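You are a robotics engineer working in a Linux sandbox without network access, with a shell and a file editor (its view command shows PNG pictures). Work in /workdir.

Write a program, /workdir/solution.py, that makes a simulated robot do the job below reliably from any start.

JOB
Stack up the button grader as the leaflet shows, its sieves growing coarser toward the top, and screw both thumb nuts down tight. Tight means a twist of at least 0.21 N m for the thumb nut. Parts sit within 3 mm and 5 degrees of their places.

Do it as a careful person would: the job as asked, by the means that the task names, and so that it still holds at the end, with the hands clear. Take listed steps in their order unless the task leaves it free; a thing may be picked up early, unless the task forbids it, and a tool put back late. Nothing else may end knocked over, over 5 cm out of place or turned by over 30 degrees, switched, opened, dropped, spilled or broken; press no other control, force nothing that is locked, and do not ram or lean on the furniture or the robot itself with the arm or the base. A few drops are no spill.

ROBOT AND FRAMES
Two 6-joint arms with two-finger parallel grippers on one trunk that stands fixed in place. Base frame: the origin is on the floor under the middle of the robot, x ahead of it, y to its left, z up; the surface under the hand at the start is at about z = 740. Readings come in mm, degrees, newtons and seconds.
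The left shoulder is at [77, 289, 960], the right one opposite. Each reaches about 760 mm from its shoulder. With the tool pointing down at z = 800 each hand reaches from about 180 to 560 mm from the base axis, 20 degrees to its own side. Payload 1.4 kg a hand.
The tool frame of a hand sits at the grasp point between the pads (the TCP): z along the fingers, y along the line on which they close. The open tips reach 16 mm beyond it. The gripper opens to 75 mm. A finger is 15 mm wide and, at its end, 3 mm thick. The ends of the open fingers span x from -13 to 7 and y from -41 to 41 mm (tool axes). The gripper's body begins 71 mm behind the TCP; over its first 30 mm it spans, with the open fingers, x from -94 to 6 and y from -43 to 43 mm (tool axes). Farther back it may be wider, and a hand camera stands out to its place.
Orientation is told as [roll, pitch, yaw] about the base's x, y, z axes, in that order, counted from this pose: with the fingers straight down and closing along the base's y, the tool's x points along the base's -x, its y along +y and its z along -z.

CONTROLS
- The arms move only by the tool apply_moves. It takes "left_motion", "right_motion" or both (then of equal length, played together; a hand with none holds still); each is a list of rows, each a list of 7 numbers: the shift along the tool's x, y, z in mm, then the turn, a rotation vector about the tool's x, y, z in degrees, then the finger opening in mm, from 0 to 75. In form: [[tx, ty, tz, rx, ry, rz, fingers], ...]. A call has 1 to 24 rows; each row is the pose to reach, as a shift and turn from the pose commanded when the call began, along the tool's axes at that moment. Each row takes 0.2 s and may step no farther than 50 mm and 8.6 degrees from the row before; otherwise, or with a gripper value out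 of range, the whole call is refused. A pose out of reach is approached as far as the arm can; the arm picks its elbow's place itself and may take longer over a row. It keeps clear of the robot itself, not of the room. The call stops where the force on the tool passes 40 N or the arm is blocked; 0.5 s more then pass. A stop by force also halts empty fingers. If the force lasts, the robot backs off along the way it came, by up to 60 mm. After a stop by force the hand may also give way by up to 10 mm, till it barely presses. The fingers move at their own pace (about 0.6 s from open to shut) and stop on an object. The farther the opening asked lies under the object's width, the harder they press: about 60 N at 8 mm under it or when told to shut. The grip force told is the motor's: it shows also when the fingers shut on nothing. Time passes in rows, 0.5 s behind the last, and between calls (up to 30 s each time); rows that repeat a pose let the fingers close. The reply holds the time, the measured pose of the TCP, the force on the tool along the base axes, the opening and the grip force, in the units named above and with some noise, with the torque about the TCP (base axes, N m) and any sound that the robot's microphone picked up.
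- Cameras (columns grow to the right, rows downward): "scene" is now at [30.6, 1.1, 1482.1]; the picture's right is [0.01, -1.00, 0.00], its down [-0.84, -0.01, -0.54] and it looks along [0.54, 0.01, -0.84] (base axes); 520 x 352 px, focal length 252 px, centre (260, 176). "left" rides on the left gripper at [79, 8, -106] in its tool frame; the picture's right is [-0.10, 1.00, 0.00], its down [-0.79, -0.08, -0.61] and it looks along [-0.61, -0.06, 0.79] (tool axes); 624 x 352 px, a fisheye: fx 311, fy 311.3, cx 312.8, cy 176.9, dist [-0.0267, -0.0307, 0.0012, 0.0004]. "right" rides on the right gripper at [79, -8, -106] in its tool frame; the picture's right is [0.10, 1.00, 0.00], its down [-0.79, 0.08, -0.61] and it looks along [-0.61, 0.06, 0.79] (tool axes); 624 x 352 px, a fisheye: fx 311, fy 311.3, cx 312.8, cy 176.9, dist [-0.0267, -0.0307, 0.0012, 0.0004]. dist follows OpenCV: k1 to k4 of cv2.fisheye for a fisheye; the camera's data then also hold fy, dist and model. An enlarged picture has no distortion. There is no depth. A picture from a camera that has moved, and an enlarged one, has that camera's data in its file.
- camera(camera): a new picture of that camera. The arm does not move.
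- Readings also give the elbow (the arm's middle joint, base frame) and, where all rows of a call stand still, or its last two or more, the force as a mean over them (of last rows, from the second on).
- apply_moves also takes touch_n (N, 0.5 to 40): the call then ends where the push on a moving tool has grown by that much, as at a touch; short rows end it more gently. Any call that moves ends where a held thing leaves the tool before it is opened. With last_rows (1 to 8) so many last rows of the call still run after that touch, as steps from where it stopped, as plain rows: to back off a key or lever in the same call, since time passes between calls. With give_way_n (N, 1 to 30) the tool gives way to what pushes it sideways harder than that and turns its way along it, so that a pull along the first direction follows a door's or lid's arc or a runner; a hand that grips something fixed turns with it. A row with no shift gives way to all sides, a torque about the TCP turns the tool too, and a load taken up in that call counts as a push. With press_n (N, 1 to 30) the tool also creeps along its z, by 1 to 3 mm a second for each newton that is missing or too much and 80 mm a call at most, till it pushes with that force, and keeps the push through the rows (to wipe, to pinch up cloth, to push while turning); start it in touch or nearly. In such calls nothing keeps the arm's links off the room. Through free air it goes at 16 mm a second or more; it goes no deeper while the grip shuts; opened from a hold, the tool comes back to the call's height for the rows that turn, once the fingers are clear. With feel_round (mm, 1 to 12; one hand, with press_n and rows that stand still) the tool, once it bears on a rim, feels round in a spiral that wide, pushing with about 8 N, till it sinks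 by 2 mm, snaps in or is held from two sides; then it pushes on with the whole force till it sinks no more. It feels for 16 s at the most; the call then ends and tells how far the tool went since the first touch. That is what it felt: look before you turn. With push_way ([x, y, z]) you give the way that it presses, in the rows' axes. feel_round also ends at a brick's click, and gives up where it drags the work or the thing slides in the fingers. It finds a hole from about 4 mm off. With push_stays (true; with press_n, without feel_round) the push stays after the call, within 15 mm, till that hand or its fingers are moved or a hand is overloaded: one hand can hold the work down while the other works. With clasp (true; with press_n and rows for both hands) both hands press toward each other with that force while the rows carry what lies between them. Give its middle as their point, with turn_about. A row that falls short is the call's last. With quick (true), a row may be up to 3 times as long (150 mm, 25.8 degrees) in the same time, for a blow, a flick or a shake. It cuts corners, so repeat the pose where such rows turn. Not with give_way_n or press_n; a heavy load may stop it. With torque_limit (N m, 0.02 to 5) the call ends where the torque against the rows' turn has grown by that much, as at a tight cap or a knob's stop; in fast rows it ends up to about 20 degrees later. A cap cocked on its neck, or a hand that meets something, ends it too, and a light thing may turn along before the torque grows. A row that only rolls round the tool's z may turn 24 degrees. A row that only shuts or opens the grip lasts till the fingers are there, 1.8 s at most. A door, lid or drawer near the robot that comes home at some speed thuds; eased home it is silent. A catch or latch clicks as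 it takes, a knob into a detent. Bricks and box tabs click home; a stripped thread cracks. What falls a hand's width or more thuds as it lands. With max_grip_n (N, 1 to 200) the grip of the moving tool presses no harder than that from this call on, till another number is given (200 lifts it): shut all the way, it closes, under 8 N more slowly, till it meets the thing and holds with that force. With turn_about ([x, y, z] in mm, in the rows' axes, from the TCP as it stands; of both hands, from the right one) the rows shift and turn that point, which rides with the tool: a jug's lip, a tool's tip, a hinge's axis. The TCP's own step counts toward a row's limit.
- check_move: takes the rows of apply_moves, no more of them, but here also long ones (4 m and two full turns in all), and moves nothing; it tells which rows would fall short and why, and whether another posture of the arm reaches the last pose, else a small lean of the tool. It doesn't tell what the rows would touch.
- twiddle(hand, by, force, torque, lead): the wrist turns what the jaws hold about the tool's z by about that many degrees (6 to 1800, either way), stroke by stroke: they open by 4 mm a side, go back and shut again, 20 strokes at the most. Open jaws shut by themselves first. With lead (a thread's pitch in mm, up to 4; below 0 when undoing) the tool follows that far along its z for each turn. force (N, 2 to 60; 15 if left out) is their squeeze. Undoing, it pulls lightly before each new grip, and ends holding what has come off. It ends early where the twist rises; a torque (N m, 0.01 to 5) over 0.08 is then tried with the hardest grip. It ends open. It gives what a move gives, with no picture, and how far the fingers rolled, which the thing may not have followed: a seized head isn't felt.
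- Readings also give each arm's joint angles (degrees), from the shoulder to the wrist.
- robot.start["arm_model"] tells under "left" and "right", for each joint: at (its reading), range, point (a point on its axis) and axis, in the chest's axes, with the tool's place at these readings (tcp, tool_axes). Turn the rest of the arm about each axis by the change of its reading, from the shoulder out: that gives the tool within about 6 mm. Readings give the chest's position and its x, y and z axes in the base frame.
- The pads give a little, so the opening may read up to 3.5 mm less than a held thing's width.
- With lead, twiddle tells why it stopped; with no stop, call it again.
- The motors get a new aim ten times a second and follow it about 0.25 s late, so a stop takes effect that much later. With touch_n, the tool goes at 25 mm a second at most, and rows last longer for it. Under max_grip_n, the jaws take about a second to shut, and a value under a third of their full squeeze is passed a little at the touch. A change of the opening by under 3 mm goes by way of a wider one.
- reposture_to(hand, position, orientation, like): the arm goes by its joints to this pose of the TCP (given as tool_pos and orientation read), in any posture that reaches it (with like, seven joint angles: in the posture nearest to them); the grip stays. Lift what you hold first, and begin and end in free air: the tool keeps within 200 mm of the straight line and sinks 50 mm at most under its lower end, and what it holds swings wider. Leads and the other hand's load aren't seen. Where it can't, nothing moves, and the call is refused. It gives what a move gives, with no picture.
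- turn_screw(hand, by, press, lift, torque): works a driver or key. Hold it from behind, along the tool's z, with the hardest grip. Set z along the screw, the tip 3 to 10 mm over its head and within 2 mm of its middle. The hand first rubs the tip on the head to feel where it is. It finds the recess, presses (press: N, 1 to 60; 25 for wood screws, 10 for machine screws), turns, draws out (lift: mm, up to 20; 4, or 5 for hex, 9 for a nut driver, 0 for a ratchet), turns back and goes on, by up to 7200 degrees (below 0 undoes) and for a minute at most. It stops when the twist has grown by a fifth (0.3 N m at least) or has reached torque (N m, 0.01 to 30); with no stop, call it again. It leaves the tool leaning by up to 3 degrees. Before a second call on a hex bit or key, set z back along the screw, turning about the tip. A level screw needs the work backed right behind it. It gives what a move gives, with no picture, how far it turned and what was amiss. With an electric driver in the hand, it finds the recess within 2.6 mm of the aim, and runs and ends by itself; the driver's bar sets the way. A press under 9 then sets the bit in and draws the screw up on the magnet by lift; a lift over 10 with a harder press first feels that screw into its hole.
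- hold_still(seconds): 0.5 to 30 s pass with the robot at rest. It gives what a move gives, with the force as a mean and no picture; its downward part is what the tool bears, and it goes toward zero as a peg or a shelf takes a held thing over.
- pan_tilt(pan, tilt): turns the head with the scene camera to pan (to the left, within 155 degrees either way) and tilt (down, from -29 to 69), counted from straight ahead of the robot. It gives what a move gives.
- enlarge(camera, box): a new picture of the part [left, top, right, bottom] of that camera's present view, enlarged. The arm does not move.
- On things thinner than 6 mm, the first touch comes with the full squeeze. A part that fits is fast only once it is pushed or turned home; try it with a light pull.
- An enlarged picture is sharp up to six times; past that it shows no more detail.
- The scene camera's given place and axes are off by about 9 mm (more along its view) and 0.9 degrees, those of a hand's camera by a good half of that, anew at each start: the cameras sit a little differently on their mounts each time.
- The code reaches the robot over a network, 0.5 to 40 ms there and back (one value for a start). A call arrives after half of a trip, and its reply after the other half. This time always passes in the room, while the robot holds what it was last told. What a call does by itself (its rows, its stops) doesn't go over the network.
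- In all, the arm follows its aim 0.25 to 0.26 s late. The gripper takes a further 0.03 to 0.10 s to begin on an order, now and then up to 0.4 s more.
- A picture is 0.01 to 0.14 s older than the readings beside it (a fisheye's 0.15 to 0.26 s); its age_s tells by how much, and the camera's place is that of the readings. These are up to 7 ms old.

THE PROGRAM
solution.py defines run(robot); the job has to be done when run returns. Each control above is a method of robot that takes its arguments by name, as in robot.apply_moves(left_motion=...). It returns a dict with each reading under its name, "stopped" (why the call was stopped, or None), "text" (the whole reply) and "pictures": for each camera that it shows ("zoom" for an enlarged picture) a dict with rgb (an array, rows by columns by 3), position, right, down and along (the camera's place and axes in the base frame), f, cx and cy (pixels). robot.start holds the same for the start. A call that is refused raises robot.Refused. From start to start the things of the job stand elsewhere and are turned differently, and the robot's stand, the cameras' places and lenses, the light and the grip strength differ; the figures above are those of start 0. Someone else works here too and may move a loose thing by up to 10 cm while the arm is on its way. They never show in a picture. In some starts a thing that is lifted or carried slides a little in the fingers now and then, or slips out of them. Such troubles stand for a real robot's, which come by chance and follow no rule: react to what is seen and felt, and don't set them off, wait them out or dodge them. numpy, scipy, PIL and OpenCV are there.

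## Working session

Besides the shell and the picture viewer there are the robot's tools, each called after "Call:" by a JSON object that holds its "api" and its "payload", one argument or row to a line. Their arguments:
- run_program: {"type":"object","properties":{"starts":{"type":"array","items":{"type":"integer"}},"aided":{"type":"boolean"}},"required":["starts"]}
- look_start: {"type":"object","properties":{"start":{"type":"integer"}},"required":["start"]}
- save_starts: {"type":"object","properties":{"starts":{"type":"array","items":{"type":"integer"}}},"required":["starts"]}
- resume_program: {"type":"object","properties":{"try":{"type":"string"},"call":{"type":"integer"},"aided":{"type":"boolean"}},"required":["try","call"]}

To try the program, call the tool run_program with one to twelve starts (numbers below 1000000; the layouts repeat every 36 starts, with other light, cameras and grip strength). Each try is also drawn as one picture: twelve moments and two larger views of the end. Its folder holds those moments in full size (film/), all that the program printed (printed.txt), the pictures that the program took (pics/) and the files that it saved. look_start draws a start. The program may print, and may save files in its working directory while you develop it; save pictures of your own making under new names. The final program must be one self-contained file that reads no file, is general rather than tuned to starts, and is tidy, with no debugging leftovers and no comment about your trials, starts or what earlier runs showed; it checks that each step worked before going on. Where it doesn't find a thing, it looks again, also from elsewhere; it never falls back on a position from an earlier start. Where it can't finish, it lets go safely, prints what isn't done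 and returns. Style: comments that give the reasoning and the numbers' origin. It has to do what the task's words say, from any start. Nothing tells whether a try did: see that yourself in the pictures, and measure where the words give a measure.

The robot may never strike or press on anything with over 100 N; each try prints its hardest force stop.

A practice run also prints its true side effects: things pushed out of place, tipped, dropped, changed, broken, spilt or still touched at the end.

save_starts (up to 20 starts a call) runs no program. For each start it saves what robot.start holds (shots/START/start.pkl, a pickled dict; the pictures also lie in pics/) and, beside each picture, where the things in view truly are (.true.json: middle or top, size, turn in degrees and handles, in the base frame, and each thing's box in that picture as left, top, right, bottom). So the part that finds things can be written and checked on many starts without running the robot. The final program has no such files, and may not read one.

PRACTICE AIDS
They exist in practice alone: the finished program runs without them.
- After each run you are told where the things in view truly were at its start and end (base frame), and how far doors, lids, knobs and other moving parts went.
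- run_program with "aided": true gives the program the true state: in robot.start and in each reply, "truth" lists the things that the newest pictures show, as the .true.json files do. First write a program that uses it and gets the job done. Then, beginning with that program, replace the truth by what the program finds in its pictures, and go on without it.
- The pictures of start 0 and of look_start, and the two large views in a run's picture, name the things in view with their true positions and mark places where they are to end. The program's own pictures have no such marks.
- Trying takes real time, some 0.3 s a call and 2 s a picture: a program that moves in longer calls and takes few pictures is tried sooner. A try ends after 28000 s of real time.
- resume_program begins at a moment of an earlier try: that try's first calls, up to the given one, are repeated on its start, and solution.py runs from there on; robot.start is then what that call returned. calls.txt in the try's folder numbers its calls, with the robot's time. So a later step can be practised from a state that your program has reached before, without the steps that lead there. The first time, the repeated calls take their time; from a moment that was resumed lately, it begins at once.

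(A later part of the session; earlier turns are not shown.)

```bash
cd /workdir; cat dev/src/10_geometry.py dev/src/20_belief.py
```

```text
"""Stack up the button grader as its leaflet shows and screw both thumb nuts down tight.

The parts fit within about a millimetre, while the arms' readings are off by ten times that
and their joints are soft and sticky. So the program rests on three things:

* one Kalman filter over the places of all parts and the errors of arms and cameras, fed by
  fitting the parts' outlines to the pictures (Belief, Eyes);
* a servo that leads each joint's command by that joint's friction (Arm);
* a planner that picks hand, grip and way for each part from a clearance model (Room).

Lengths are in mm, angles in degrees, forces in N. Poses are 4 x 4 matrices.
"""
import itertools
import math
from collections import namedtuple
from contextlib import contextmanager, suppress

import cv2
import numpy as np
from scipy.linalg import block_diag, eigvalsh
from scipy.spatial import ConvexHull
from scipy.spatial.transform import Rotation

TABLE = 740.0                     # height of the table top, from the task
DOWN = np.diag([-1.0, 1.0, -1.0])  # the tool's axes at roll = pitch = yaw = 0, from the task


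class Trouble(Exception):
    """A step did not work; the text says what was seen or felt."""


class OutOfReach(Trouble):
    """An arm cannot take a pose."""


# ---------------------------------------------------------------------------------- geometry

def pose(place=(0, 0, 0), axes=np.eye(3)):
    result = np.eye(4)
    result[:3, :3], result[:3, 3] = axes, place
    return result


def turn(vector):
    return cv2.Rodrigues(np.radians(np.asarray(vector, float)))[0]


def spin(angle):
    return pose(axes=turn([0, 0, angle]))


def nudge(step):
    """The pose for a shift and a rotation vector, six numbers in all."""
    return pose(step[:3], turn(step[3:]))


def inverse(poses):
    return np.linalg.inv(poses)


def gap(start, end):
    """Shift and rotation vector from one pose to another, in the axes they are given in."""
    swing = end[..., :3, :3] @ np.swapaxes(start[..., :3, :3], -1, -2)
    angles = Rotation.from_matrix(swing.reshape(-1, 3, 3)).as_rotvec(degrees=True)
    return np.concatenate([end[..., :3, 3] - start[..., :3, 3],
                           angles.reshape(swing.shape[:-1])], axis=-1)


def shifted(start, step):
    """The pose moved by a shift, and turned by a rotation vector, in the outer axes."""
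    axes = turn(step[3:]) @ start[:3, :3] if len(step) > 3 else start[:3, :3]
    return pose(start[:3, 3] + step[:3], axes)


def raised(poses, height):
    result = np.array(poses)
    result[..., 2, 3] += height
    return result


def carry(poses, points):
    return np.asarray(points) @ np.swapaxes(poses[..., :3, :3], -1, -2) + poses[..., None, :3, 3]


def length(vectors):
    return np.linalg.norm(vectors, axis=-1)


def unit(vectors):
    return vectors / (length(vectors)[..., None] + 1e-12)


def skew(vector):
    return np.cross(np.eye(3), vector)


def transfer(offset):
    """How a small move of a frame shows in a frame fixed to it, each in its own axes."""
    back = offset[:3, :3].T
    return np.block([[back, -np.radians(back @ skew(offset[:3, 3]))], [np.zeros((3, 3)), back]])


def aimed(heading, pitch):
    """Tool axes with the fingers leaning by pitch from straight down toward heading."""
    return turn([0, 0, heading]) @ turn([0, -pitch, 0]) @ DOWN


def yaw_of(place):
    return math.degrees(math.atan2(place[1, 0], place[0, 0]))


def tilt_of(place):
    return math.degrees(math.acos(min(1.0, place[2, 2])))


def levelled(place):
    """The same place and yaw, but standing upright on the table."""
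    return pose([place[0, 3], place[1, 3], TABLE]) @ spin(yaw_of(place))


class Tube:
    """An upright tube, or with no bore a cylinder, whose axis stands at x."""

    def __init__(self, bore, radius, bottom, top, x=0.0):
        self.bore, self.radius, self.bottom, self.top, self.x = bore, radius, bottom, top, x

    def pierced(self, points, rays, first, last, skin):
        """Which of the rays pass more than skin deep through it between first and last."""
        rise = np.where(abs(rays[:, 2]) < 1e-9, 1e-9, rays[:, 2])
        low = (self.bottom + skin - points[:, 2]) / rise
        high = (self.top - skin - points[:, 2]) / rise
        enter = np.maximum(np.minimum(low, high), first)
        leave = np.minimum(np.maximum(low, high), last)
        flat, along = points[:, :2] - [self.x, 0], rays[:, :2]
        nearest = np.clip(-(flat * along).sum(1) / ((along ** 2).sum(1) + 1e-12), enter, leave)
        near, *ends = (length(flat + t[:, None] * along) for t in (nearest, enter, leave))
        return ((enter <= leave) & (near < self.radius - skin)
                & (np.maximum(*ends) > self.bore + skin))

    def distance(self, points):
        radius = np.hypot(points[..., 0] - self.x, points[..., 1])
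        side = np.maximum(radius - self.radius, self.bore - radius if self.bore else -np.inf)
        end = np.maximum(points[..., 2] - self.top, self.bottom - points[..., 2])
        return np.where((side > 0) & (end > 0), np.hypot(side, end), np.maximum(side, end))


class Hull:
    """The convex solid around some corners."""

    def __init__(self, corners):
        planes = np.unique(ConvexHull(corners).equations.round(6), axis=0)
        self.normals, self.offsets = planes[:, :3].T, planes[:, 3]

    def pierced(self, points, rays, first, last, skin):
        slope = rays @ self.normals
        slope[abs(slope) < 1e-9] = 1e-9
        crossing = -(points @ self.normals + self.offsets + skin) / slope
        return (np.where(slope < 0, crossing, first).max(1).clip(first)
                <= np.where(slope > 0, crossing, last).min(1).clip(None, last))

    def distance(self, points):
        """Exact for a box, whose faces meet at right angles."""
        over = points @ self.normals + self.offsets
        return length(over.clip(0)) + over.max(-1).clip(None, 0)


def block(xs, ys, zs):
    return Hull(list(itertools.product(xs, ys, zs)))


def rectangle(x, y, z):
    corners = [(x, y, z), (-x, y, z), (-x, -y, z), (x, -y, z)]
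    return list(zip(corners, corners[1:] + corners[:1]))


def pierced(solids, points, rays, first, last, skin):
    return np.any([solid.pierced(points, rays, first, last, skin) for solid in solids], axis=0)


class Shape:
    """What a thing looks like and where it is solid, z counted from its underside.

    Its edges are rings (x, radius, z), the two flanks of upright walls (x, radius, bottom, top)
    and straight lines. Only the solids in `painted` show its colour: bare metal flanks mirror
    the table.
    """

    def __init__(self, colour, radius, height, solids, painted, rings=(), walls=(), lines=(),
                 handling=None):
        self.colour, self.radius, self.height, self.handling = colour, radius, height, handling
        self.solids, self.painted = solids, painted
        self.rings, self.walls, self.lines = rings, walls, lines

    def edges(self, eye, spacing):
        """Points along the edges as seen from eye, and the edges' directions there."""
        points, ways, lines = [], [], list(self.lines)
        for x, radius, z in self.rings:
            a = np.linspace(0, 2 * np.pi, int(2 * np.pi * radius / spacing) + 3, endpoint=False)
            points.append(np.c_[x + radius * np.cos(a), radius * np.sin(a), z + 0 * a])
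            ways.append(np.c_[-np.sin(a), np.cos(a), 0 * a])
        for x, radius, bottom, top in self.walls:
            toward = math.atan2(eye[1], eye[0] - x)
            spread = math.acos(min(1.0, radius / math.hypot(eye[0] - x, eye[1])))
            for a in (toward - spread, toward + spread):
                foot = x + radius * math.cos(a), radius * math.sin(a)
                lines.append(((*foot, bottom), (*foot, top)))
        for start, end in np.array(lines, float):
            count = int(length(end - start) / spacing) + 1
            points.append(start + (np.arange(count)[:, None] + 0.5) / count * (end - start))
            ways.append(np.tile(unit(end - start), (count, 1)))
        return np.vstack(points), np.vstack(ways)


# --------------------------------------------------------------------------------- the parts
# All sizes were measured by fitting these outlines to close pictures of the parts.

ROD_X, ROD_TOP = 67.0, 175.0
THREAD, CATCH = 1.25, 6.4   # the rods' pitch, and how far above its collar a nut's thread takes


# How a part is taken: beside its axis by `aside`, with the spot of the pads that lies `depth`
# beyond the TCP at `height`; it is `width` thick there and the fingers come down `play` wider.
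# It weighs `weight`, and meets its seat (a bore's rim or a rod's tip) `entry` above its place.
Handling = namedtuple('Handling', 'aside height depth width play squeeze weight entry')


def tray(colour, bare=False):
    """A sieve or the pan: a wall on a spigot that enters the bore below with 0.5 mm of play."""
    return Shape(colour, 50, 31,
                 [Tube(46.5, 50, 7, 30.2), Tube(47.5, 50, 7, 31), Tube(0, 46, 0, 7)],
                 [Tube(0, 50, 30.99, 31)] if bare else [Tube(0, 50, 7, 31), Tube(0, 46, 0, 7)],
                 rings=[(0, 50, 31), (0, 47.5, 31), (0, 46.5, 30), (0, 50, 7), (0, 46, 0)],
                 walls=[(0, 50, 7, 31)], handling=Handling(48, 22, 8, 3.5, 14, 40, 0.6, 7))


PLATE = block((-84.9, 84.9), (-57.4, 57.4), (2, 12.8))
RODS = [Tube(0, 4, 0, ROD_TOP, x) for x in (ROD_X, -ROD_X)]
BASE = Shape('green', 102, ROD_TOP, [PLATE, Tube(46.75, 51.8, 12.8, 20.6), *RODS], [PLATE],
             rings=[(0, 52, 14), (0, 51.8, 20.6), (0, 46.75, 20.6), (ROD_X, 3.3, ROD_TOP),
                    (-ROD_X, 3.3, ROD_TOP)],
             walls=[(x, 3.78, 14, 172) for x in (ROD_X, -ROD_X)],
             lines=rectangle(84.9, 57.4, 12.8) + rectangle(84.9, 57.4, 2),
             handling=Handling(0, 98, 4, 8, 24, 30, 0, 0))      # only ever dragged, by a rod
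LID = Shape('white', 50, 35, [Tube(0, 50, 7, 10), Tube(0, 46, 0, 7), Tube(0, 8, 0, 34)],
            [Tube(0, 50, 7, 10)], rings=[(0, 50, 10), (0, 50, 7), (0, 46, 0)],
            walls=[(0, 8, 10, 33)],
            handling=Handling(0, 25, 7, 16, 20, 40, 0.6, 7))
BAR = Shape('grey', 85, 12, [block((-83, 83), (-16, 16), (0, 12))],
            [block((-83, 83), (-16, 16), (11.9, 12))],
            rings=[(0, 10, 12), (ROD_X, 5.4, 12), (-ROD_X, 5.4, 12)],
            lines=rectangle(83, 16, 12) + rectangle(83, 16, 0)
            + [((x, y, 0), (x, y, 12)) for x in (83, -83) for y in (16, -16)],
            handling=Handling(0, 7.5, 12, 32, 14, 50, 1.2, 31))
COLLAR = Shape('dark', 11, 10, [Tube(4.5, 11, 1, 9), Tube(5.3, 11, 0, 10)],
               [Tube(0, 11, 0.2, 9.8)],
               rings=[(0, 11, 9.8), (0, 11, 0.2), (0, 5.3, 10)], walls=[(0, 11, 0, 10)],
               handling=Handling(0, 7, 12, 22, 14, 25, 0.05, 19))
NUT_BODY = [Tube(0, 15.5, 9.4, 19.1), Tube(0, 13, 9.4, 21), Tube(0, 9.7, 0, 9.4)]
NUT = Shape('brass', 16, 21, NUT_BODY, NUT_BODY,
            rings=[(0, 13, 21), (0, 15.5, 19.1), (0, 15.5, 9.4), (0, 9.7, 0)],
            walls=[(0, 15.5, 9.4, 19.1), (0, 9.7, 0, 9.4)],
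            handling=Handling(0, 14.5, 8, 31, 14, 30, 0.4, 3))

# The leaflet's order, each part with the height at which its underside is set down. The
# sieves' labels read 11 (pink), 14 (teal), 17 (orange) and 20 mm (purple): coarser to the top.
STACK = [('catch pan', tray('grey', bare=True), 14), ('pink sieve', tray('pink'), 38),
         ('teal sieve', tray('teal'), 62), ('orange sieve', tray('orange'), 86),
         ('purple sieve', tray('purple'), 110), ('lid', LID, 134), ('clamp bar', BAR, 144.5),
         ('collar', COLLAR, 156.5), ('collar', COLLAR, 156.5),
         ('thumb nut', NUT, 166.5 + CATCH), ('thumb nut', NUT, 166.5 + CATCH)]


def gripper(width):
    """The fingers at an opening, in tool axes, from corners triangulated in hand pictures."""
    solids, lines = [], []
    for side in (1, -1):
        def corners(*points):
            return [(x, side * (width / 2 + y), z) for x, y, z in points]
        edge = corners((5.9, 0, 15.9), (5.9, 2.7, 15.9), (5.9, 7.6, -11.5), (6, 16.1, -31.6),
                       (6.8, 24.5, -53.6))
        tip = corners((-2.3, 0, 13), (-2.3, 2.5, 13))
        waist = corners((5.9, 0, -11.5), (-18, 0, -11.5), (-18, 5, -11.5)) + edge[2:3]
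        root = corners((7, 25, -66), (4, 3, -66), (-53, 0, -66), (-53, 15, -66))
        solids += [Hull(edge[:2] + tip + waist), Hull(edge[3:] + waist + root)]
        lines += zip(edge, edge[1:])
    carriage = block((-94, 10), (-70, 70), (-101, -62))
    return Shape('dark', 70, 0, solids + [carriage], solids, lines=lines)


# -------------------------------------------------------------------------------- the filter

class Belief:
    """Everything that is only roughly known, with one covariance over all its errors."""

    def __init__(self):
        self.items, self.cov = [], np.zeros((0, 0))

    def enrol(self, item, sigma):
        item.slots = slice(len(self.cov), len(self.cov) + len(sigma))
        self.cov = block_diag(self.cov, np.diag(np.square(sigma)))
        self.items.append(item)

    def save(self):
        return [item.value for item in self.items], self.cov.copy()

    def restore(self, saved, error=None):
        """Go back to a saved belief, corrected by error if one is given."""
        self.cov = saved[1].copy()
        for item, value in zip(self.items, saved[0]):
            item.value = value if error is None else item.corrected(value, error[item.slots])


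class Frame:
    """A pose relative to a parent; its error is a small move in its own axes."""

    def __init__(self, belief, parent, value, sigma):
        self.belief, self.parent, self.value = belief, parent, value
        belief.enrol(self, sigma)

    @staticmethod
    def corrected(value, error):
        return value @ nudge(error)

    def pose(self):
        return self.value if self.parent is None else self.parent.pose() @ self.value

    def jacobian(self):
        """How all errors of the belief move this frame."""
        if self.parent is None:
            result = np.zeros((6, len(self.belief.cov)))
        else:
            result = transfer(self.value) @ self.parent.jacobian()
        result[:, self.slots] += np.eye(6)
        return result

    def loosen(self, sigma, keep=1.0):
        """Become less sure by sigma, keeping only a share of the present error."""
        cov = self.belief.cov
        cov[self.slots] *= keep
        cov[:, self.slots] *= keep
        cov[self.slots, self.slots] += np.diag(np.square(sigma))

    def put(self, parent, value, sigma):
        self.parent, self.value = parent, value
        self.loosen(sigma, keep=0.0)


def loose(shift, angle):
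    return np.array([shift] * 3 + [angle] * 3, float)


def sliding(shift, angle):
    """The doubt about a thing that stands flat on something."""
    return np.array([shift, shift, 0.05, 0.03, 0.03, angle])


class Part(Frame):
    """A piece of the grader. Its parent is nothing (on the table), a hand or the base."""

    def __init__(self, belief, name, shape, level=0.0):
        super().__init__(belief, None, np.eye(4), np.zeros(6))
        self.name, self.shape, self.level = name, shape, level
        self.known = self.seated = False
```

```bash
cd /workdir; cat dev/src/30_eyes.py
```

```text
# ------------------------------------------------------------------------------------ seeing

# A pixel's tone is (log red/green, log blue/green, log brightness) less the same for the table's
# wood, which cancels each camera's cast and gain. In pictures of the parts, the hues of a paint
# lie along a short line: (one end, other end, radius, darkest, brightest). Black plastic has a
# second look where its flanks mirror the wood.
PAINTS = {'pink': [((0.42, 0.38), (0.8, 0.78), 0.16, -1.4, 0.4)],
          'purple': [((0, 0.5), (0, 0.92), 0.13, -1.4, 0.4)],
          'teal': [((-0.45, 0.02), (-1.35, 0.12), 0.11, -1.5, 0.3)],
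          'orange': [((0.2, -0.33), (0.33, -1.05), 0.14, -1.4, 0.5)],
          'brass': [((0.05, -0.45), (0.13, -0.85), 0.19, -1.4, 0.7)],
          'grey': [((-0.21, 0.25), (-0.18, 0.22), 0.09, -0.6, 0.8)],
          'white': [((-0.19, 0.23), (-0.15, 0.19), 0.09, -0.25, 0.8)],
          'green': [((-0.42, 0.2), (-0.21, 0.08), 0.08, -1.7, -0.15)],
          'dark': [((-0.19, 0.27), (-0.1, 0.14), 0.09, -3, -0.55),
                   ((-0.1, 0.14), (0, 0), 0.08, -3, -1.15)],
          'wood': [((-0.02, 0.02), (0.03, -0.03), 0.08, -0.6, 0.6)]}
GOOD_FIT = 0.5      # share of an outline on edges: true fits give about 0.85, false ones 0.3
FIRM_FIT = 0.68     # the same after a search among all edges, which lifts false ones to 0.55
SIZE_DOUBT = 0.35   # by so much a blurred rim may seem too wide or too narrow
SLIDE = np.array([2.5, 0.4, 2.5, 0.8, 3, 0.8])      # between the pads, a part moves along them
NUDGE = sliding(1.5, 1.0)                           # so far the work on it may shift the base

# The table is mapped in cells of 2 mm over all that the hands can reach.
CELL = 2.0
GRID = np.stack(np.meshgrid(np.arange(160, 800, CELL), np.arange(-540, 540, CELL),
                            indexing='ij'), axis=-1)


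def camera_pose(picture):
    left, _, right = np.linalg.svd(np.c_[picture['right'], picture['down'], picture['along']])
    return pose(picture['position'], left @ right)


def sample(layer, pixels, blend=cv2.INTER_LINEAR, border=cv2.BORDER_REPLICATE):
    pixels = pixels.astype(np.float32)
    return cv2.remap(layer, pixels[..., 0], pixels[..., 1], blend, borderMode=border)


class Camera(Frame):
    def __init__(self, belief, name, picture, parent, value, sigma):
        super().__init__(belief, parent, value, sigma)
        self.name, self.wood = name, None
        self.focal, self.size = picture['f'], np.array(picture['rgb'].shape[1::-1])
        self.fisheye = picture.get('model') == 'fisheye'

    def box(self, points):
        """The part of the plain picture that holds the points, at most six times enlarged.

        A fisheye's comes back square, and coarse if it takes in the picture's outer sixths.
        """
        local = carry(inverse(self.pose()), points)
        off_axis = np.arctan2(length(local[:, :2]), local[:, 2]).clip(0, 1.2)
        radius = self.focal * (off_axis if self.fisheye else np.tan(off_axis))
        reach = self.size / [3 if self.fisheye else 2, 2]
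        pixels = (unit(local[:, :2]) * radius[:, None]).clip(-reach, reach)
        half = np.maximum(np.ptp(pixels, axis=0), self.size / 6) / 2
        half = np.minimum(half.max(), reach) if self.fisheye else half
        middle = ((pixels.min(0) + pixels.max(0)) / 2).clip(half - reach, reach - half)
        return np.r_[self.size / 2 + middle - half, self.size / 2 + middle + half].tolist()


class Sight:
    """One enlarged, and so undistorted, picture."""

    def __init__(self, picture, camera):
        self.camera, self.focal = camera, picture['f']
        self.centre = np.array([picture['cx'], picture['cy']]) - 0.5
        self.image = cv2.GaussianBlur(picture['rgb'].astype(np.float32), (0, 0), 0.8)
        self.size = np.array(self.image.shape[1::-1])
        log = np.log(self.image + 12)
        tone = np.dstack([log[..., 0] - log[..., 1], log[..., 2] - log[..., 1], log.mean(-1)])
        if camera.wood is None:
            camera.wood = self.find_wood(tone[::4, ::4].reshape(-1, 3))
        self.tone, self.layers = tone - camera.wood, {}

    @staticmethod
    def find_wood(tones):
        """Close in on the commonest tone near that of pale wood under white light."""
        wood = np.float32([0.2, -0.28, 4.9])
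        for radius in (0.2, 0.14, 0.1, 0.07):
            near = (length(tones[:, :2] - wood[:2]) < radius) & (tones[:, 2] > 4.2)
            if near.mean() > 0.05:
                wood = np.median(tones[near], axis=0)
                wood[2] = np.quantile(tones[near, 2], 0.75)     # some of it lies in shadow
        return wood

    def painted(self, colour):
        """From 0 to 1, how well each pixel matches a paint."""
        if colour not in self.layers:
            layer, light = np.float32(0), self.tone[..., 2]
            for start, end, radius, darkest, brightest in PAINTS[colour]:
                hue, line = self.tone[..., :2] - np.float32(start), np.float32(end) - start
                along = np.clip(hue @ line / (line @ line), 0, 1)
                match = np.minimum(1.5 - length(hue - along[..., None] * line) / radius,
                                   1 + np.minimum(light - darkest, brightest - light) / 0.2)
                layer = np.maximum(layer, match.clip(0, 1))
            self.layers[colour] = np.float32(layer)
        return self.layers[colour]

    def pixels(self, local):
        return self.centre + self.focal * local[..., :2] / np.maximum(local[..., 2:], 1e-3)

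    def from_above(self, colour, height):
        """A paint's matches laid out on the table's grid, for things of that height."""
        points = np.dstack([GRID, np.full(GRID.shape[:2], TABLE + height)])
        pixels = self.pixels(carry(inverse(self.camera.pose()), points)).clip(-9, 2000)
        return sample(self.painted(colour), pixels, border=cv2.BORDER_CONSTANT)


class Outline:
    """Where a picture should show a thing's edges, and how they move with the thing."""

    def __init__(self, sight, thing, scene):
        self.sight, self.thing, shape = sight, thing, thing.shape
        self.held = isinstance(thing.parent, Gripper)
        place = thing.pose()
        self.seen = inverse(sight.camera.pose()) @ place
        eye = inverse(self.seen)[:3, 3]
        self.scale = sight.focal / length(eye)                  # pixels to the mm
        self.fine = max(2, round(0.7 * self.scale))             # flutes and bevels are that big
        points, ways = shape.edges(eye, max(9 / self.scale, 1.0))
        rays = eye - points
        side = unit(np.cross(ways, rays))
        outward = (pierced(shape.painted, points - 0.3 * side, rays, -9, 9, 0).astype(int)
                   - pierced(shape.painted, points + 0.3 * side, rays, -9, 9, 0))
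        side[outward < 0] *= -1
        local = carry(self.seen, points)
        pixels = sight.pixels(local)
        keep = (local[:, 2] > 30) & ((pixels > 3) & (pixels < sight.size - 4)).all(1)
        keep &= ~pierced(shape.solids, points, rays, 0, 1, 0.25)
        for other, other_place in scene:
            if other is not thing and keep.any():
                keep[keep] = ~self.hidden(points[keep], eye, other, inverse(other_place) @ place)
        self.border = outward[keep] != 0                        # paint on one side only
        self.in_view = self.border.sum() / max(1, (outward != 0).sum())
        across = (side[keep] @ self.seen[:3, :3].T)[:, :2]
        self.pixels, self.normals = pixels[keep], unit(across)
        gain = sight.focal / (local[keep, 2] * length(across))
        # Columns: the thing's six moves, then a swelling of its border by glare and blur.
        self.slopes = np.c_[gain[:, None] * side[keep],
                            gain[:, None] * np.radians(np.cross(points, side))[keep], self.border]

    @staticmethod
    def hidden(points, eye, other, into):
        points, eye = carry(into, points), carry(into, [eye])[0]
        rays, shape = eye - points, other.shape
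        if isinstance(other, Part):
            if not Tube(0, shape.radius, 0, shape.height).pierced(points, rays, 0, 1, 0).any():
                return np.zeros(len(points), bool)
            return pierced(shape.solids, points, rays, 0, 1, 0.25)
        return pierced(shape.solids, points, rays, 0, 1, -1.5)  # fingers are known less well

    def scan(self, reach):
        """Across each point in half pixels: the steps, the paint, the slope and its peaks."""
        steps = np.arange(-reach - 3, reach + 3.01, 0.5)
        lines = self.pixels[:, None] + steps[:, None] * self.normals[:, None]
        tones = sample(self.sight.image, lines, cv2.INTER_CUBIC)
        slope = length(tones[:, 7:-3] - tones[:, 3:-7]) / 2
        middle = slope[:, 1:-1]
        peak = (middle >= slope[:, :-2]) & (middle > slope[:, 2:]) & (middle > 1.5)
        return (steps[6:-6], sample(self.sight.painted(self.thing.shape.colour), lines), slope,
                peak * middle / (middle + 5))

    def likeliest_move(self, sigma):
        """The move that brings most points onto edges of any colour, and what share it gains.

        Random moves are tried, then ever smaller changes to the best of them.
        """
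        steps, _, _, peaks = self.scan(50)
        near = np.max([np.roll(peaks, k, 1) * math.exp(-(k / self.fine / 1.5) ** 2)
                       for k in range(-3 * self.fine, 3 * self.fine + 1)], axis=0)

        def merit(moves):
            index = (2 * (moves @ self.slopes[:, :6].T - steps[0])).round().clip(0, len(steps) - 1)
            return (near[np.arange(len(near)), index.astype(int)].mean(1)
                    - 0.004 * ((moves / sigma) ** 2).sum(1))
        dice, best = np.random.default_rng(0), np.zeros((30, 6))
        for share in (1, 0.4, 0.2, 0.1, 0.05):
            moves = np.r_[best, best.repeat(100, 0) + share * sigma * dice.normal(size=(3000, 6))]
            best = moves[np.argsort(-merit(moves))[:30]]
        return best[0], -np.diff(merit(best[0] * [[1], [0]]))[0]

    def search(self, reach):
        """Find the picture's edge near each point: its offset and how much to trust it.

        From far off only a step out of the thing's paint counts; from close by any edge does.
        """
        steps, paint, slope, peaks = self.scan(reach)
        step_out = np.clip(paint[:, 1:-11] - paint[:, 11:-1], 0, 1)
        close = reach <= self.fine + 1
        strength = peaks * np.where(self.border[:, None] & (not self.held),
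                                    step_out + 0.15 * close, 0.4 * close)
        rows = np.arange(len(peaks))
        best = (strength * np.exp(-(steps / reach) ** 2)).argmax(1)
        before, top, after = (slope[rows, best + k] for k in range(3))
        self.trust = strength[rows, best]
        self.offsets = steps[best] + np.clip(
            0.25 * (before - after) / np.minimum(before - 2 * top + after, -1e-6), -0.5, 0.5)
        self.inside = paint[:, :paint.shape[1] // 2].max(1)

    def score(self):
        """The share of the outline that lies on edges; less if the paint inside is wrong.

        A bar that has been pushed lengthwise still fits with its long sides. So the share is
        taken for that shift of the thing which the edges vouch for least.
        """
        if not len(self.pixels):
            return 0.0
        self.search(self.fine)
        hit = (self.trust > 0) & (abs(self.offsets) < 0.7 * self.fine)
        if self.held:
            return hit.mean()
        weights = np.where(self.border, 1, 0.55)            # inner edges are often too faint
        shifts = self.slopes[:, :2] * weights[:, None]
        floor = 0.02 * (shifts ** 2).sum() * np.eye(2)      # a shift that hardly shows is no loss
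        share = eigvalsh((shifts.T * hit) @ shifts + hit.mean() * floor, shifts.T @ shifts + floor)
        return min(share[0], self.paint() + 0.3)

    def paint(self):
        """After a search: the share of the border that has the right paint inside."""
        return (self.inside[self.border] > 0.25).mean() if self.border.sum() >= 10 else 1.0

    def contrast(self, reach):
        """For every shift of up to reach quarter-size pixels: paint inside less paint outside."""
        small = cv2.resize(self.sight.painted(self.thing.shape.colour), None, fx=0.25, fy=0.25,
                           interpolation=cv2.INTER_AREA)
        small = np.pad(small, reach + 4, mode='edge')
        total = np.zeros((2 * reach + 1,) * 2)
        for sign in (1, -1):
            spots = (self.pixels - sign * 7 * self.normals)[self.border]
            for x, y in ((spots + 0.5) // 4 + 4).astype(int):
                total += sign * small[y:y + 2 * reach + 1, x:x + 2 * reach + 1]
        return total


class Eyes:
    """Takes pictures and corrects the belief by them."""

    def __init__(self, robot, belief, parts):
        self.robot, self.belief, self.parts = robot, belief, parts
        self.grippers, self.table, self.clear = [], None, None

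    def shoot(self, camera, points):
        reply = self.robot.enlarge(camera=camera.name, box=camera.box(points))
        return Sight(reply['pictures']['zoom'], camera)

    @staticmethod
    def around(parts, margin):
        """The corners of a box about each part."""
        corners = []
        for part in parts:
            x, y = part.shape.radius + margin, (16 if part.shape is BAR else 0) + margin
            y = y if part.shape is BAR else x
            corners.append(carry(part.pose(), list(itertools.product(
                (-x, x), (-y, y), (-margin / 2, part.shape.height + margin / 2)))))
        return np.vstack(corners)

    def outlines(self, sight, things):
        scene = [(other, other.pose()) for other in self.parts if other.known]
        scene += [(hand, hand.pose()) for hand in self.grippers]
        return [Outline(sight, thing, scene) for thing in things]

    def doubt(self, sight, outlines):
        """How the belief's errors move each thing before the camera, and the covariance of that.

        To it comes what no belief explains: shapes true to a tenth of a millimetre, borders that
        swell or shrink by some tenths of a pixel, and so a doubt in the distance that size tells.
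        """
        camera, links, noises = sight.camera.jacobian(), [], []
        for line in outlines:
            links += [line.thing.jacobian() - transfer(line.seen) @ camera, 0 * camera[:1]]
            depth = np.r_[inverse(line.seen)[:3, 3] * SIZE_DOUBT / line.thing.shape.radius, 0, 0, 0]
            noises += [np.diag(loose(0.08, 0.1) ** 2) + np.outer(depth, depth),
                       0.4 ** 2 + (0.12 * line.scale) ** 2]
        link = np.vstack(links)
        return link, link @ self.belief.cov @ link.T + block_diag(*noises)

    def absorb(self, sight, things, guess=None):
        """An iterated Kalman update by the things' edges; gives each thing's score.

        With a guess at the first thing's error, only the edges close to that guess count.
        """
        belief, unsure = self.belief, 1.0
        saved, error = belief.save(), np.zeros(len(self.belief.cov))
        if guess is not None:
            error[things[0].slots], unsure = guess, 0.0
            belief.restore(saved, error)
        for round_ in range(10):
            outlines = [line for line in self.outlines(sight, things) if len(line.pixels)]
            if not outlines:
                belief.restore(saved)
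                return dict.fromkeys(things, 0.0)
            link, spread = self.doubt(sight, outlines)
            slopes = block_diag(*(line.slopes for line in outlines))
            owner = np.repeat(np.arange(len(outlines)), [len(line.pixels) for line in outlines])
            blur = np.sqrt(((slopes @ spread) * slopes).sum(1))
            blur = np.array([np.quantile(blur[owner == k], 0.9) for k in range(len(outlines))])
            fine = np.array([line.fine for line in outlines])
            reach = np.maximum(fine, np.clip(3 * blur, 3, 30) * unsure).round()
            if unsure == 1 and round_ == 0 and blur.min() > 5:
                # Too unsure to tell edges apart: first slide all outlines together.
                cells = int(min(3.5 * blur.max(), 160) / 4)
                total = sum(line.contrast(cells) for line in outlines)
                slide = 4 * (np.array(np.unravel_index(total.argmax(), total.shape))[::-1] - cells)
                offsets = np.concatenate([line.normals @ slide for line in outlines])
                trust, reach = np.ones(len(offsets)), np.full(len(outlines), 200.0)
            else:
                for line, far in zip(outlines, reach):
                    line.search(far)
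                offsets = np.concatenate([line.offsets for line in outlines])
                trust = np.concatenate([line.trust for line in outlines])
                unsure *= 0.64
            prior, moves = -link @ error, np.zeros(len(spread))
            for narrow in (1.2, 0.6, 0.36, 0.24, 0.2):      # outliers count less and less
                miss = (offsets - slopes @ moves) / np.maximum(0.8, narrow * reach[owner])
                weight = trust / (1 + miss ** 2) ** 2 / np.clip(0.15 * reach[owner], 0.5, 8) ** 2
                facts = slopes.T @ (weight[:, None] * slopes)
                blend = np.linalg.inv(np.eye(len(spread)) + facts @ spread)
                pull = blend @ (slopes.T @ (weight * offsets) - facts @ prior)
                moves = prior + spread @ pull
            error = saved[1] @ link.T @ pull
            belief.restore(saved, error)
            if round_ >= 2 and (reach == fine).all() and abs(slopes @ moves).mean() < 0.3:
                break
        cov = belief.cov - belief.cov @ link.T @ blend @ facts @ link @ belief.cov
        belief.cov = (cov + cov.T) / 2
        return {line.thing: line.score() for line in self.outlines(sight, things)}

    def recover(self, sight, part):
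        """Fit a part afresh that is not quite where it should be; keep the fit if it is good."""
        saved = self.belief.save()
        for shift, angle in ((3, 3), (12, 8)):
            part.loosen(sliding(shift, angle) if part.parent is None else loose(shift / 2, angle))
            if self.absorb(sight, [part])[part] >= FIRM_FIT:
                return True
            self.belief.restore(saved)
        return False

    def follow(self, sight, line, sigma):
        """Fit a part that may have moved by about sigma, by edges alone, as metal mirrors."""
        part, saved, fits = line.thing, self.belief.save(), []
        for size in (1, 0.5, 2):
            move, gain = line.likeliest_move(size * sigma)
            part.loosen(sigma / 20 + abs(move) * (gain > 0.1))
            fits.append((self.absorb(sight, [part], move)[part], self.belief.save()))
            self.belief.restore(saved)
            if fits[-1][0] > 0.85:
                break
        score, fit = max(fits, key=lambda fit: fit[0])
        if score >= FIRM_FIT:
            self.belief.restore(fit)
        return score >= FIRM_FIT

    def study(self, sight, wanted=()):
        """Fit all that a picture should show well enough; tells for each part if it fitted."""
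        found, shown = {}, {}
        for line in self.outlines(sight, [part for part in self.parts if part.known]):
            part, enough = line.thing, line.border.sum() >= 10
            if part.shape is BASE and len(line.pixels) >= 30:      # its rods alone will do
                found[part] = self.follow(sight, line, NUDGE)
            if enough and line.held:
                found[part] = self.follow(sight, line, SLIDE)
            elif enough and (line.in_view > 0.2 or part in wanted) and not found.get(part):
                shown[part] = line
        things, saved = list(shown), self.belief.save()
        scores = self.absorb(sight, things)
        fitted = [thing for thing in things if scores[thing] >= GOOD_FIT]
        if len(fitted) < len(things):
            self.belief.restore(saved)
            self.absorb(sight, fitted)
        for part, line in shown.items():
            found[part] = part in fitted
            if not (found[part] or part.seated) and (part in wanted or line.in_view > 0.6):
                found[part] = self.recover(sight, part)
                if not found[part] and part.parent is None and line.in_view > 0.6:
                    line.search(3)
                    part.known = line.paint() > 0.3     # else it has gone
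        return found

    def map_table(self, sights):
        """Mark the bare wood, and as the table all that the largest stretch of it spans."""
        wood = np.max([sight.from_above('wood', 0) for sight in sights], axis=0)
        self.clear = cv2.blur(wood, (3, 3)) > 0.4
        broad = cv2.morphologyEx(np.uint8(self.clear), cv2.MORPH_OPEN, np.ones((9, 9)))
        _, labels, sizes, _ = cv2.connectedComponentsWithStats(broad)
        if len(sizes) < 2:
            raise Trouble('the table is not to be seen')
        spots = cv2.findNonZero(np.uint8(labels == 1 + sizes[1:, cv2.CC_STAT_AREA].argmax()))
        self.table = cv2.fillConvexPoly(0 * broad, cv2.convexHull(spots), 1) > 0

    @staticmethod
    def stencil(part, yaw):
        """A part's painted top and a strip around it, as weights on the table's grid."""
        span = np.arange(-62, 63) * CELL
        spots = np.stack(np.meshgrid(span, span, indexing='ij'), -1)
        out = footprint(part, spin(yaw), spots)
        rim = 8 if 'sieve' in part.name else 99                 # the wood shows through a mesh
        inner, outer = (out < 0) & (out > -rim), (out > 6) & (out < 16)
        return np.float32(inner / inner.sum() - outer / outer.sum())

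    def candidates(self, part, sights):
        """The likeliest places for a part that no known part takes up, best first."""
        shape = part.shape
        height = {BASE: 13, LID: 10, NUT: 17}.get(shape, shape.height)

        def layer(colour, z):
            return np.max([sight.from_above(colour, z) for sight in sights], axis=0)
        paint = layer(shape.colour, height)
        yaws = range(0, 180, 10) if shape in (BASE, BAR) else [0]
        match = np.array([cv2.filter2D(paint, -1, self.stencil(part, yaw)) for yaw in yaws])
        match *= cv2.dilate(np.uint8(self.table), np.ones((21, 21)))    # may overhang the edge
        if shape is LID:        # its black knob tells it from the pan
            match = (match + np.minimum(match, cv2.blur(layer('dark', 24), (7, 7)))) / 2
        for other in self.parts:
            if other.known and other.pose()[2, 3] < TABLE + 5:
                match[:, footprint(other) < min(shape.radius, 16) - 6] = 0
        for _ in range(4):
            k, i, j = np.unravel_index(match.argmax(), match.shape)
            if match[k, i, j] < 0.15:
                return
            yield pose([*GRID[i, j], TABLE]) @ spin(yaws[k])
            match[:, length(GRID - GRID[i, j]) < 25] = 0

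    def find(self, part, sights):
        """Try the likely places of a part and its last one, each in a close picture."""
        saved = self.belief.save()
        last_seen = [levelled(part.pose())] if part.pose()[2, 3] else []
        for place in [*self.candidates(part, sights), *last_seen]:
            if place[:3, 0] @ part.pose()[:3, 0] < 0:       # keep the base's two rods apart
                place = place @ spin(180)
            part.put(None, place, sliding(6, 6))
            sight = self.shoot(sights[0].camera, self.around([part], 25))
            if self.absorb(sight, [part])[part] >= GOOD_FIT:
                part.known = True
                return
            self.belief.restore(saved)


def footprint(part, place=None, points=GRID, spread=False):
    """How far spots on the table lie outside a part's ground plan.

    With spread the plan takes in what the part hides from the scene camera, some 0.6 of its
    height behind it.
    """
    place = part.pose() if place is None else place
    if spread:
        behind = 0.6 * min(part.shape.height, 35) * unit(place[:2, 3])
        return np.minimum(footprint(part, place, points), footprint(part, place, points - behind))
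    local = (points - place[:2, 3]) @ place[:2, :2]
    if part.shape in (BASE, BAR):
        over = abs(local) - ([85, 57.5] if part.shape is BASE else [83, 16])
        return length(over.clip(0)) + over.max(-1).clip(None, 0)
    return length(local) - part.shape.radius
```

```bash
cd /workdir; cat dev/src/40_arm.py
```

```text
# ---------------------------------------------------------------------------------- the arms

JOINTS = [0, 1, 3, 4, 5, 6]     # of the seven readings, the third is no joint
# Measured per joint, shoulder to wrist, in degrees: how far the command must lead before the
# joint gives, the middle of that dead band, how much a stop scatters, and half the play between
# motor and link. Each 100 mm of lever that the gripper's weight has adds droop and friction.
# The stiffness is in N m a degree.
FRICTION = np.array([0.23, 0.48, 0.54, 0.59, 0.41, 0.28])
BIAS = np.array([0, -0.11, -0.1, 0.06, 0.06, 0])
SCATTER = np.array([0.06, 0.2, 0.33, 0.3, 0.13, 0.12])
PLAY = np.array([0.15, 0.04, 0.025, 0.06, 0.08, 0.04])
DROOP = np.array([0, 0.14, -0.1, 0.5, 0.8, 0])
LOAD_FRICTION = np.array([0, 0.1, 0, 0, 0, 0])
STIFFNESS = np.radians([80, 80, 80, 5, 5, 5])
EASY = np.array([0, 30, 90, 30, 90, 0.0])       # mid-range posture, elbow up


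class Chain:
    """The arm as its readings have it, for many postures at once."""

    def __init__(self, model, chest):
        self.axes = unit(np.array(model['axis'])[JOINTS])
        self.points = np.array(model['point'])[JOINTS] + chest
        self.zero, self.limits = np.array(model['at'])[JOINTS], np.array(model['range'])[JOINTS].T
        left, _, right = np.linalg.svd(np.array(model['tool_axes']).T)
        self.tool = pose(np.add(model['tcp'], chest), left @ right)
        self.screws = np.zeros((6, 4, 4))
        for screw, axis, point in zip(self.screws, self.axes, self.points):
            screw[:3, :3], screw[:3, 3] = skew(axis), np.cross(point, axis)

    def forward(self, angles):
        """The tool's pose, and how it shifts and turns for a degree of each joint."""
        swing = np.radians(angles - self.zero)[..., None, None]
        steps = (np.eye(4) + np.sin(swing) * self.screws
                 + (1 - np.cos(swing)) * (self.screws @ self.screws))
        for k in range(1, 6):
            steps[..., k, :, :] = steps[..., k - 1, :, :] @ steps[..., k, :, :]
        tool = steps[..., 5, :, :] @ self.tool
        axes = (steps[..., :3, :3] @ self.axes[..., None])[..., 0]
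        arms = tool[..., None, :3, 3] - carry(steps, self.points[:, None])[..., 0, :]
        return tool, np.swapaxes(np.concatenate([np.radians(np.cross(axes, arms)), axes], -1),
                                 -1, -2)

    def solve(self, goals, seed=None):
        """Joint angles for each pose by damped Newton steps; NaN where there are none."""
        angles = np.tile(EASY if seed is None else seed, (len(goals), 1))
        if seed is None:
            wrist = carry(goals, [[-44, 0, -168]])[:, 0] - self.points[0]
            angles[:, 0] = self.axes[0, 2] * np.degrees(np.arctan2(wrist[:, 1], wrist[:, 0]))
        busy = np.arange(len(goals))
        for _ in range(30):
            tool, slopes = self.forward(angles[busy])
            miss, back = gap(tool, goals[busy]), np.swapaxes(slopes, 1, 2)
            step = np.linalg.solve(back @ slopes + 1e-3 * np.eye(6), back @ miss[..., None])[..., 0]
            step *= np.minimum(1, 20 / (abs(step).max(1, keepdims=True) + 1e-9))
            # Under 16 degrees the elbow would flip over.
            angles[busy] = np.maximum(angles[busy] + step, [-400, -400, 16, -400, 1, -400])
            busy = busy[abs(miss).max(1) > 2e-3]
            if not len(busy):
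                break
        angles[busy] = np.nan
        return angles

    def strain(self, angles):
        """A cost for postures near the joints' ends, a straight elbow or a folded wrist."""
        room = np.minimum(angles - self.limits[0], self.limits[1] - angles).min(-1)
        room = np.minimum(room, angles[..., 2] - 24)
        cost = (np.exp((12 - room.clip(0)) / 6) + ((angles[..., 4] - 90) / 55) ** 4
                + ((angles[..., 4] - 90) / 80) ** 2)
        return np.where(room > 6, cost, np.inf)


class Links:
    """The true end of an arm: its base sits askew, and its joints are offset, loose and droop.

    The spreads are those found by comparing hand pictures of the table with the readings.
    """

    def __init__(self, belief, chain):
        self.chain, self.shoulder = chain, pose(chain.points[0])
        self.root = Frame(belief, None, self.shoulder @ nudge([0, 0, -2, 0, -0.9, 0]),
                          [9, 9, 3, 0.35, 0.5, 0.35])
        self.value = np.r_[np.zeros(6), PLAY, DROOP]
        belief.enrol(self, np.r_[0.8, 0.8, 0.8, 2.2, 2.2, 2.2, 0.01 + PLAY / 3,
                                 0, 0.1, 0.2, 0.35, 0.2, 0])
        self.motors, self.slack = chain.zero.copy(), np.zeros(6)

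    @staticmethod
    def corrected(value, error):
        return value + error

    def play(self):
        return np.maximum(self.value[6:12], 0.005)

    def follow(self, motors):
        """A motor that turns back first crosses the play: slack runs from -1 to 1."""
        self.slack = np.clip(self.slack + (motors - self.motors) / self.play(), -1, 1)
        self.motors = motors

    def levers(self, angles):
        """The lever of the gripper's weight on each joint, in 100 mm."""
        tool, slopes = self.chain.forward(angles)
        weight = (tool[..., :3, :3] @ [-44, 0, -110])[..., None]
        rise = (np.degrees(slopes[..., 2, :]) + slopes[..., 3, :] * weight[..., 1, :]
                - slopes[..., 4, :] * weight[..., 0, :])
        return -rise / 100

    def bend(self, angles):
        return self.value[:6] + self.value[12:] * self.levers(angles)

    def angles(self):
        return self.motors + self.bend(self.motors) - self.value[6:12] * self.slack

    def footing(self):
        return self.root.pose() @ inverse(self.shoulder)

    def pose(self):
        return self.footing() @ self.chain.forward(self.angles())[0]

    def jacobian(self):
        tool, slopes = self.chain.forward(self.angles())
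        slopes = np.kron(np.eye(2), tool[:3, :3].T) @ slopes
        result = transfer(inverse(self.shoulder) @ tool) @ self.root.jacobian()
        result[:, self.slots] += np.c_[slopes, -slopes * self.slack,
                                       slopes * self.levers(self.motors)]
        return result


def tool_reading(reply, name):
    axes = Rotation.from_euler('xyz', reply[name + '_orientation'], degrees=True).as_matrix()
    return pose(reply[name + '_tool_pos'], axes @ DOWN)


def line_between(start, end, pace):
    """Poses on a straight way, at most pace mm apart, that ease in at the end."""
    step = gap(start, end)
    far = max(length(step[:3]), 4 * length(step[3:]))       # 4 mm count as much as a degree
    marks, stride = [far], 2.0
    while marks[-1] > stride + 1:
        marks.append(marks[-1] - stride)
        stride = min(pace, 2.5 * stride)
    return [shifted(start, step * mark / (far + 1e-9)) for mark in reversed(marks)]


class Servo:
    """Keeps track of the pose that the robot is told to hold, and of its joints' friction.

    Rows count from the commanded pose, which the robot never tells. So a Kalman filter of its
    own learns the error of that pose (six moves) and each joint's extra friction (six angles)
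    from how the joints trail. Its spreads were fitted to recordings of free moves.
    """

    FRESH = np.diag(np.r_[loose(0.3, 0.3), 0.11 * FRICTION + 0.4 * LOAD_FRICTION] ** 2)
    DRIFT = np.diag(np.r_[loose(0.06, 0.01), np.zeros(6)] ** 2)
    STOP = np.diag(loose(0.33, 0.11) ** 2)

    def __init__(self, links, command):
        self.links, self.command = links, command
        self.way, self.extra, self.cov = np.ones(6), np.zeros(6), self.FRESH.copy()

    def fade(self, kept):
        """Keep only these shares of what has been learnt."""
        self.extra *= kept[6:]
        self.cov = self.FRESH + np.outer(kept, kept) * (self.cov - self.FRESH)

    def restart(self, command, moved):
        self.command, self.way = command, np.where(abs(moved) > SCATTER, np.sign(moved), self.way)
        self.fade(np.repeat([0, 1], 6))

    def advance(self, command, moved):
        link = block_diag(transfer(inverse(self.command) @ command), np.eye(6))
        self.command, self.cov = command, link @ self.cov @ link.T + self.DRIFT
        self.fade(np.repeat([1, math.exp(-length(moved) / 150)], 6))

    def leads(self, angles):
        """For some postures in turn: the leads for friction and for play, which both depend on
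        the way that a joint last moved, and which joints are still on the move at the end.
        """
        anchor, ways = self.links.angles(), []
        for posture in angles:
            change = posture - anchor
            self.way = np.where(change * self.way < -SCATTER / 3, -self.way, self.way)
            pressing = change * self.way > 0
            anchor = np.where(pressing, posture, anchor)
            ways.append(self.way)
        friction = FRICTION + LOAD_FRICTION * abs(self.links.levers(angles)) + self.extra
        return BIAS + ways * friction, ways * self.links.play(), pressing

    def learn(self, surplus, sliding):
        """A joint that slides trails by just its lead, and no joint trails by more."""
        tool, slopes = self.links.chain.forward(self.links.motors)
        telling = sliding | (surplus * self.way > 0)
        to_joints = np.linalg.inv(np.kron(np.eye(2), tool[:3, :3].T) @ slopes)[telling]
        rows = np.c_[-to_joints, np.diag(self.way)[telling]]
        noise = to_joints @ self.STOP @ to_joints.T + np.diag(SCATTER[telling] ** 2 / 4)
        gain = self.cov @ rows.T @ np.linalg.inv(rows @ self.cov @ rows.T + noise)
        error = gain @ surplus[telling].clip(-1.5, 1.5)
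        self.command, self.extra = self.command @ nudge(error[:6]), self.extra + error[6:]
        self.cov = self.cov - gain @ rows @ self.cov


class Gripper(Frame):
    """The fingers. As a parent, it holds a part."""

    shape = gripper(75.0)


class Arm:
    """One arm with its gripper and camera. Goals are true poses of the fingers."""

    WANDER = loose(0.5, 0.1)    # what the model of Links leaves unexplained between postures

    def __init__(self, robot, belief, name):
        self.robot, self.name, self.side = robot, name, 1 if name == 'left' else -1
        start = robot.start
        self.chain = Chain(start['arm_model'][name], start['chest position'])
        self.links = Links(belief, self.chain)
        self.wander = Frame(belief, self.links, np.eye(4), self.WANDER)
        self.hand = Gripper(belief, self.wander, np.eye(4), loose(0.7, 0.25))
        self.servo, picture = Servo(self.links, tool_reading(start, name)), start['pictures'][name]
        self.camera = Camera(belief, name, picture, self.wander,
                             inverse(self.servo.command) @ camera_pose(picture),
                             [3.5, 3.5, 6.5, 0.4, 0.4, 0.4])
        self.opening, self.width, self.held, self.way_out = 75.0, 75.0, None, None
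        self.berth, self.parked = pose([230, 470 * self.side, 990], aimed(40 * self.side, 0)), False

    def pose(self):
        return self.hand.pose()

    def outward(self, place):
        return unit((place[:3, 3] - self.chain.points[0]) * [1, 1, 0])

    def call(self, control, **arguments):
        reply = getattr(self.robot, control)(**arguments)
        # The pose is read more finely than the joint angles, so they are worked out from it.
        motors = np.array(reply[self.name + '_joint angles'])[JOINTS]
        exact = self.chain.solve(tool_reading(reply, self.name)[None], motors)[0]
        motors = exact if abs(exact - motors).max() < 0.5 else motors
        travel = length(motors - self.links.motors)
        self.links.follow(motors)
        keep = math.exp(-travel / 40)
        self.wander.value = nudge(keep * gap(np.eye(4), self.wander.value))
        self.wander.loosen(self.WANDER * math.sqrt(1.01 - keep ** 2), keep)
        width = reply[self.name + '_width']
        if abs(width - self.width) > 0.4:
            self.hand.shape = gripper(max(width, 0.0))
        self.width, self.reply = width, reply
        return reply

    def reposture(self, goal, like):
        """Go by the joints to a pose as read. After it the commanded pose is known again."""
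        angles = Rotation.from_matrix(goal[:3, :3] @ DOWN).as_euler('xyz', degrees=True)
        before = self.links.motors
        self.call('reposture_to', hand=self.name, position=goal[:3, 3].tolist(),
                  orientation=angles.tolist(), like=np.insert(like, 2, 0).tolist())
        self.servo.restart(goal, self.links.motors - before)

    def play_rows(self, aims, **limits):
        """Send commanded poses, in as many rows and calls as it takes."""
        self.parked, commands = False, [self.servo.command]
        for aim in aims:
            last, step = commands[-1], gap(commands[-1], aim)
            count = int(max(length(step[:3]) / 45, length(step[3:]) / 8)) + 1    # a row's limits
            commands += [shifted(last, step * k / count) for k in range(1, count + 1)]
        for first in range(1, len(commands), 24):
            batch, before = np.array(commands[first:first + 24]), self.links.motors
            rows = [[*step, self.opening]
                    for step in gap(np.eye(4), inverse(self.servo.command) @ batch).tolist()]
            reply = self.call('apply_moves', **{self.name + '_motion': rows}, **limits)
            self.servo.advance(batch[-1], self.links.motors - before)
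            if reply['stopped'] or 'out of reach' in reply['text']:
                self.servo.restart(tool_reading(reply, self.name), np.zeros(6))
                with suppress(self.robot.Refused):
                    self.reposture(self.servo.command, self.links.motors)
                if reply['stopped']:
                    raise Trouble(f"the {self.name} arm stopped: {reply['stopped']}")
                raise OutOfReach(f'the {self.name} arm fell short of a pose')

    def grip(self, opening, force=None):
        self.opening = float(opening)
        self.play_rows([self.servo.command], **({'max_grip_n': force} if force else {}))

    def spans(self, width):
        """Whether the fingers are shut on something that thick; the pads give by up to 3.5 mm."""
        return self.opening == 0 and self.width > max(0.8, width - 4)

    def take(self, name, width, squeeze):
        before = self.opening
        self.grip(0, squeeze)
        if not self.spans(width) or self.width > before - 11:       # they have 14 mm of play
            raise Trouble(f'the fingers closed to {self.width} mm on the {name}')

    def angles_for(self, goals):
        tip = inverse(self.wander.value @ self.hand.value)
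        return self.chain.solve(inverse(self.links.footing()) @ np.array(goals) @ tip)

    def poses_for(self, angles):
        tip = self.wander.value @ self.hand.value
        return self.links.footing() @ self.chain.forward(angles)[0] @ tip

    def give(self, angles, force):
        """How far the joints yield when the hand bears its load and pushes through its middle."""
        tool, slopes = self.chain.forward(angles)
        force, middle = np.array(force, float), np.zeros(3)
        if self.held:
            force[2] += self.held.shape.handling.weight
            middle = carry(self.held.value, [[0, 0, self.held.shape.height / 2]])[0]
        moment = np.cross(tool[..., :3, :3] @ middle, force) / 1000
        return (np.degrees(force @ slopes[..., :3, :]) / 1000
                + (moment[..., None] * slopes[..., 3:, :]).sum(-2)) / STIFFNESS

    def drive(self, path, force=(0, 0, 0), free=True):
        """Follow true poses, one a row. Only moves through free air teach about the friction."""
        angles = self.angles_for(path)
        if not np.isfinite(angles).all():
            raise OutOfReach(f"a pose is out of the {self.name} arm's reach")
        leads, play, pressing = self.servo.leads(angles)
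        leads += self.give(angles, force)
        aims = (angles - self.links.bend(angles) + play + leads).clip(
            self.chain.limits[0] + 0.5, self.chain.limits[1] - 0.5)
        before = self.links.motors
        self.play_rows(self.chain.forward(aims)[0])
        if free:
            self.servo.learn(aims[-1] - leads[-1] - self.links.motors,
                             pressing & (abs(self.links.motors - before) > 2 * SCATTER))

    def go(self, goal, pace=15.0, **how):
        self.drive(line_between(self.pose(), goal, pace), **how)

    def sink(self, goal, height, **how):
        """Straight down to a goal from that high above it, slowly enough to get in line first."""
        self.drive([raised(goal, lift) for lift in np.linspace(height, 0, int(height / 3) + 2)],
                   **how)

    def land(self, goal, height, within):
        """Every stop scatters by about a millimetre, and more where joints have just turned back.

        So a stop that misses is not corrected on the spot: the hand comes down anew.
        """
        for attempt in range(3):
            if attempt:
                self.go(raised(goal, height + 4))
            self.sink(goal, height)
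            miss = gap(self.pose(), goal)
            NOTE('    landed', miss)
            if length(miss[:3] * [1, 1, 0.5]) < within * (1 + attempt / 4):
                return

    def leave(self):
        """Go back up the way that the hand came down, at first straight up."""
        if self.way_out is not None:
            start, top = self.pose(), self.way_out
            clear = raised(start, np.clip(top[2, 3] - start[2, 3], 0, 26))
            try:
                self.drive([*line_between(clear, start, 10)[-2::-1], *line_between(clear, top, 20)])
            except OutOfReach:      # close to its own stand the robot takes no small steps
                self.way_out = None
                self.drive([clear, top])
            self.way_out = None

    def park(self):
        """Beside the table, where the arm hides nothing from the scene camera."""
        self.reposture(self.berth, self.chain.solve(self.berth[None])[0])
        self.parked = True
```

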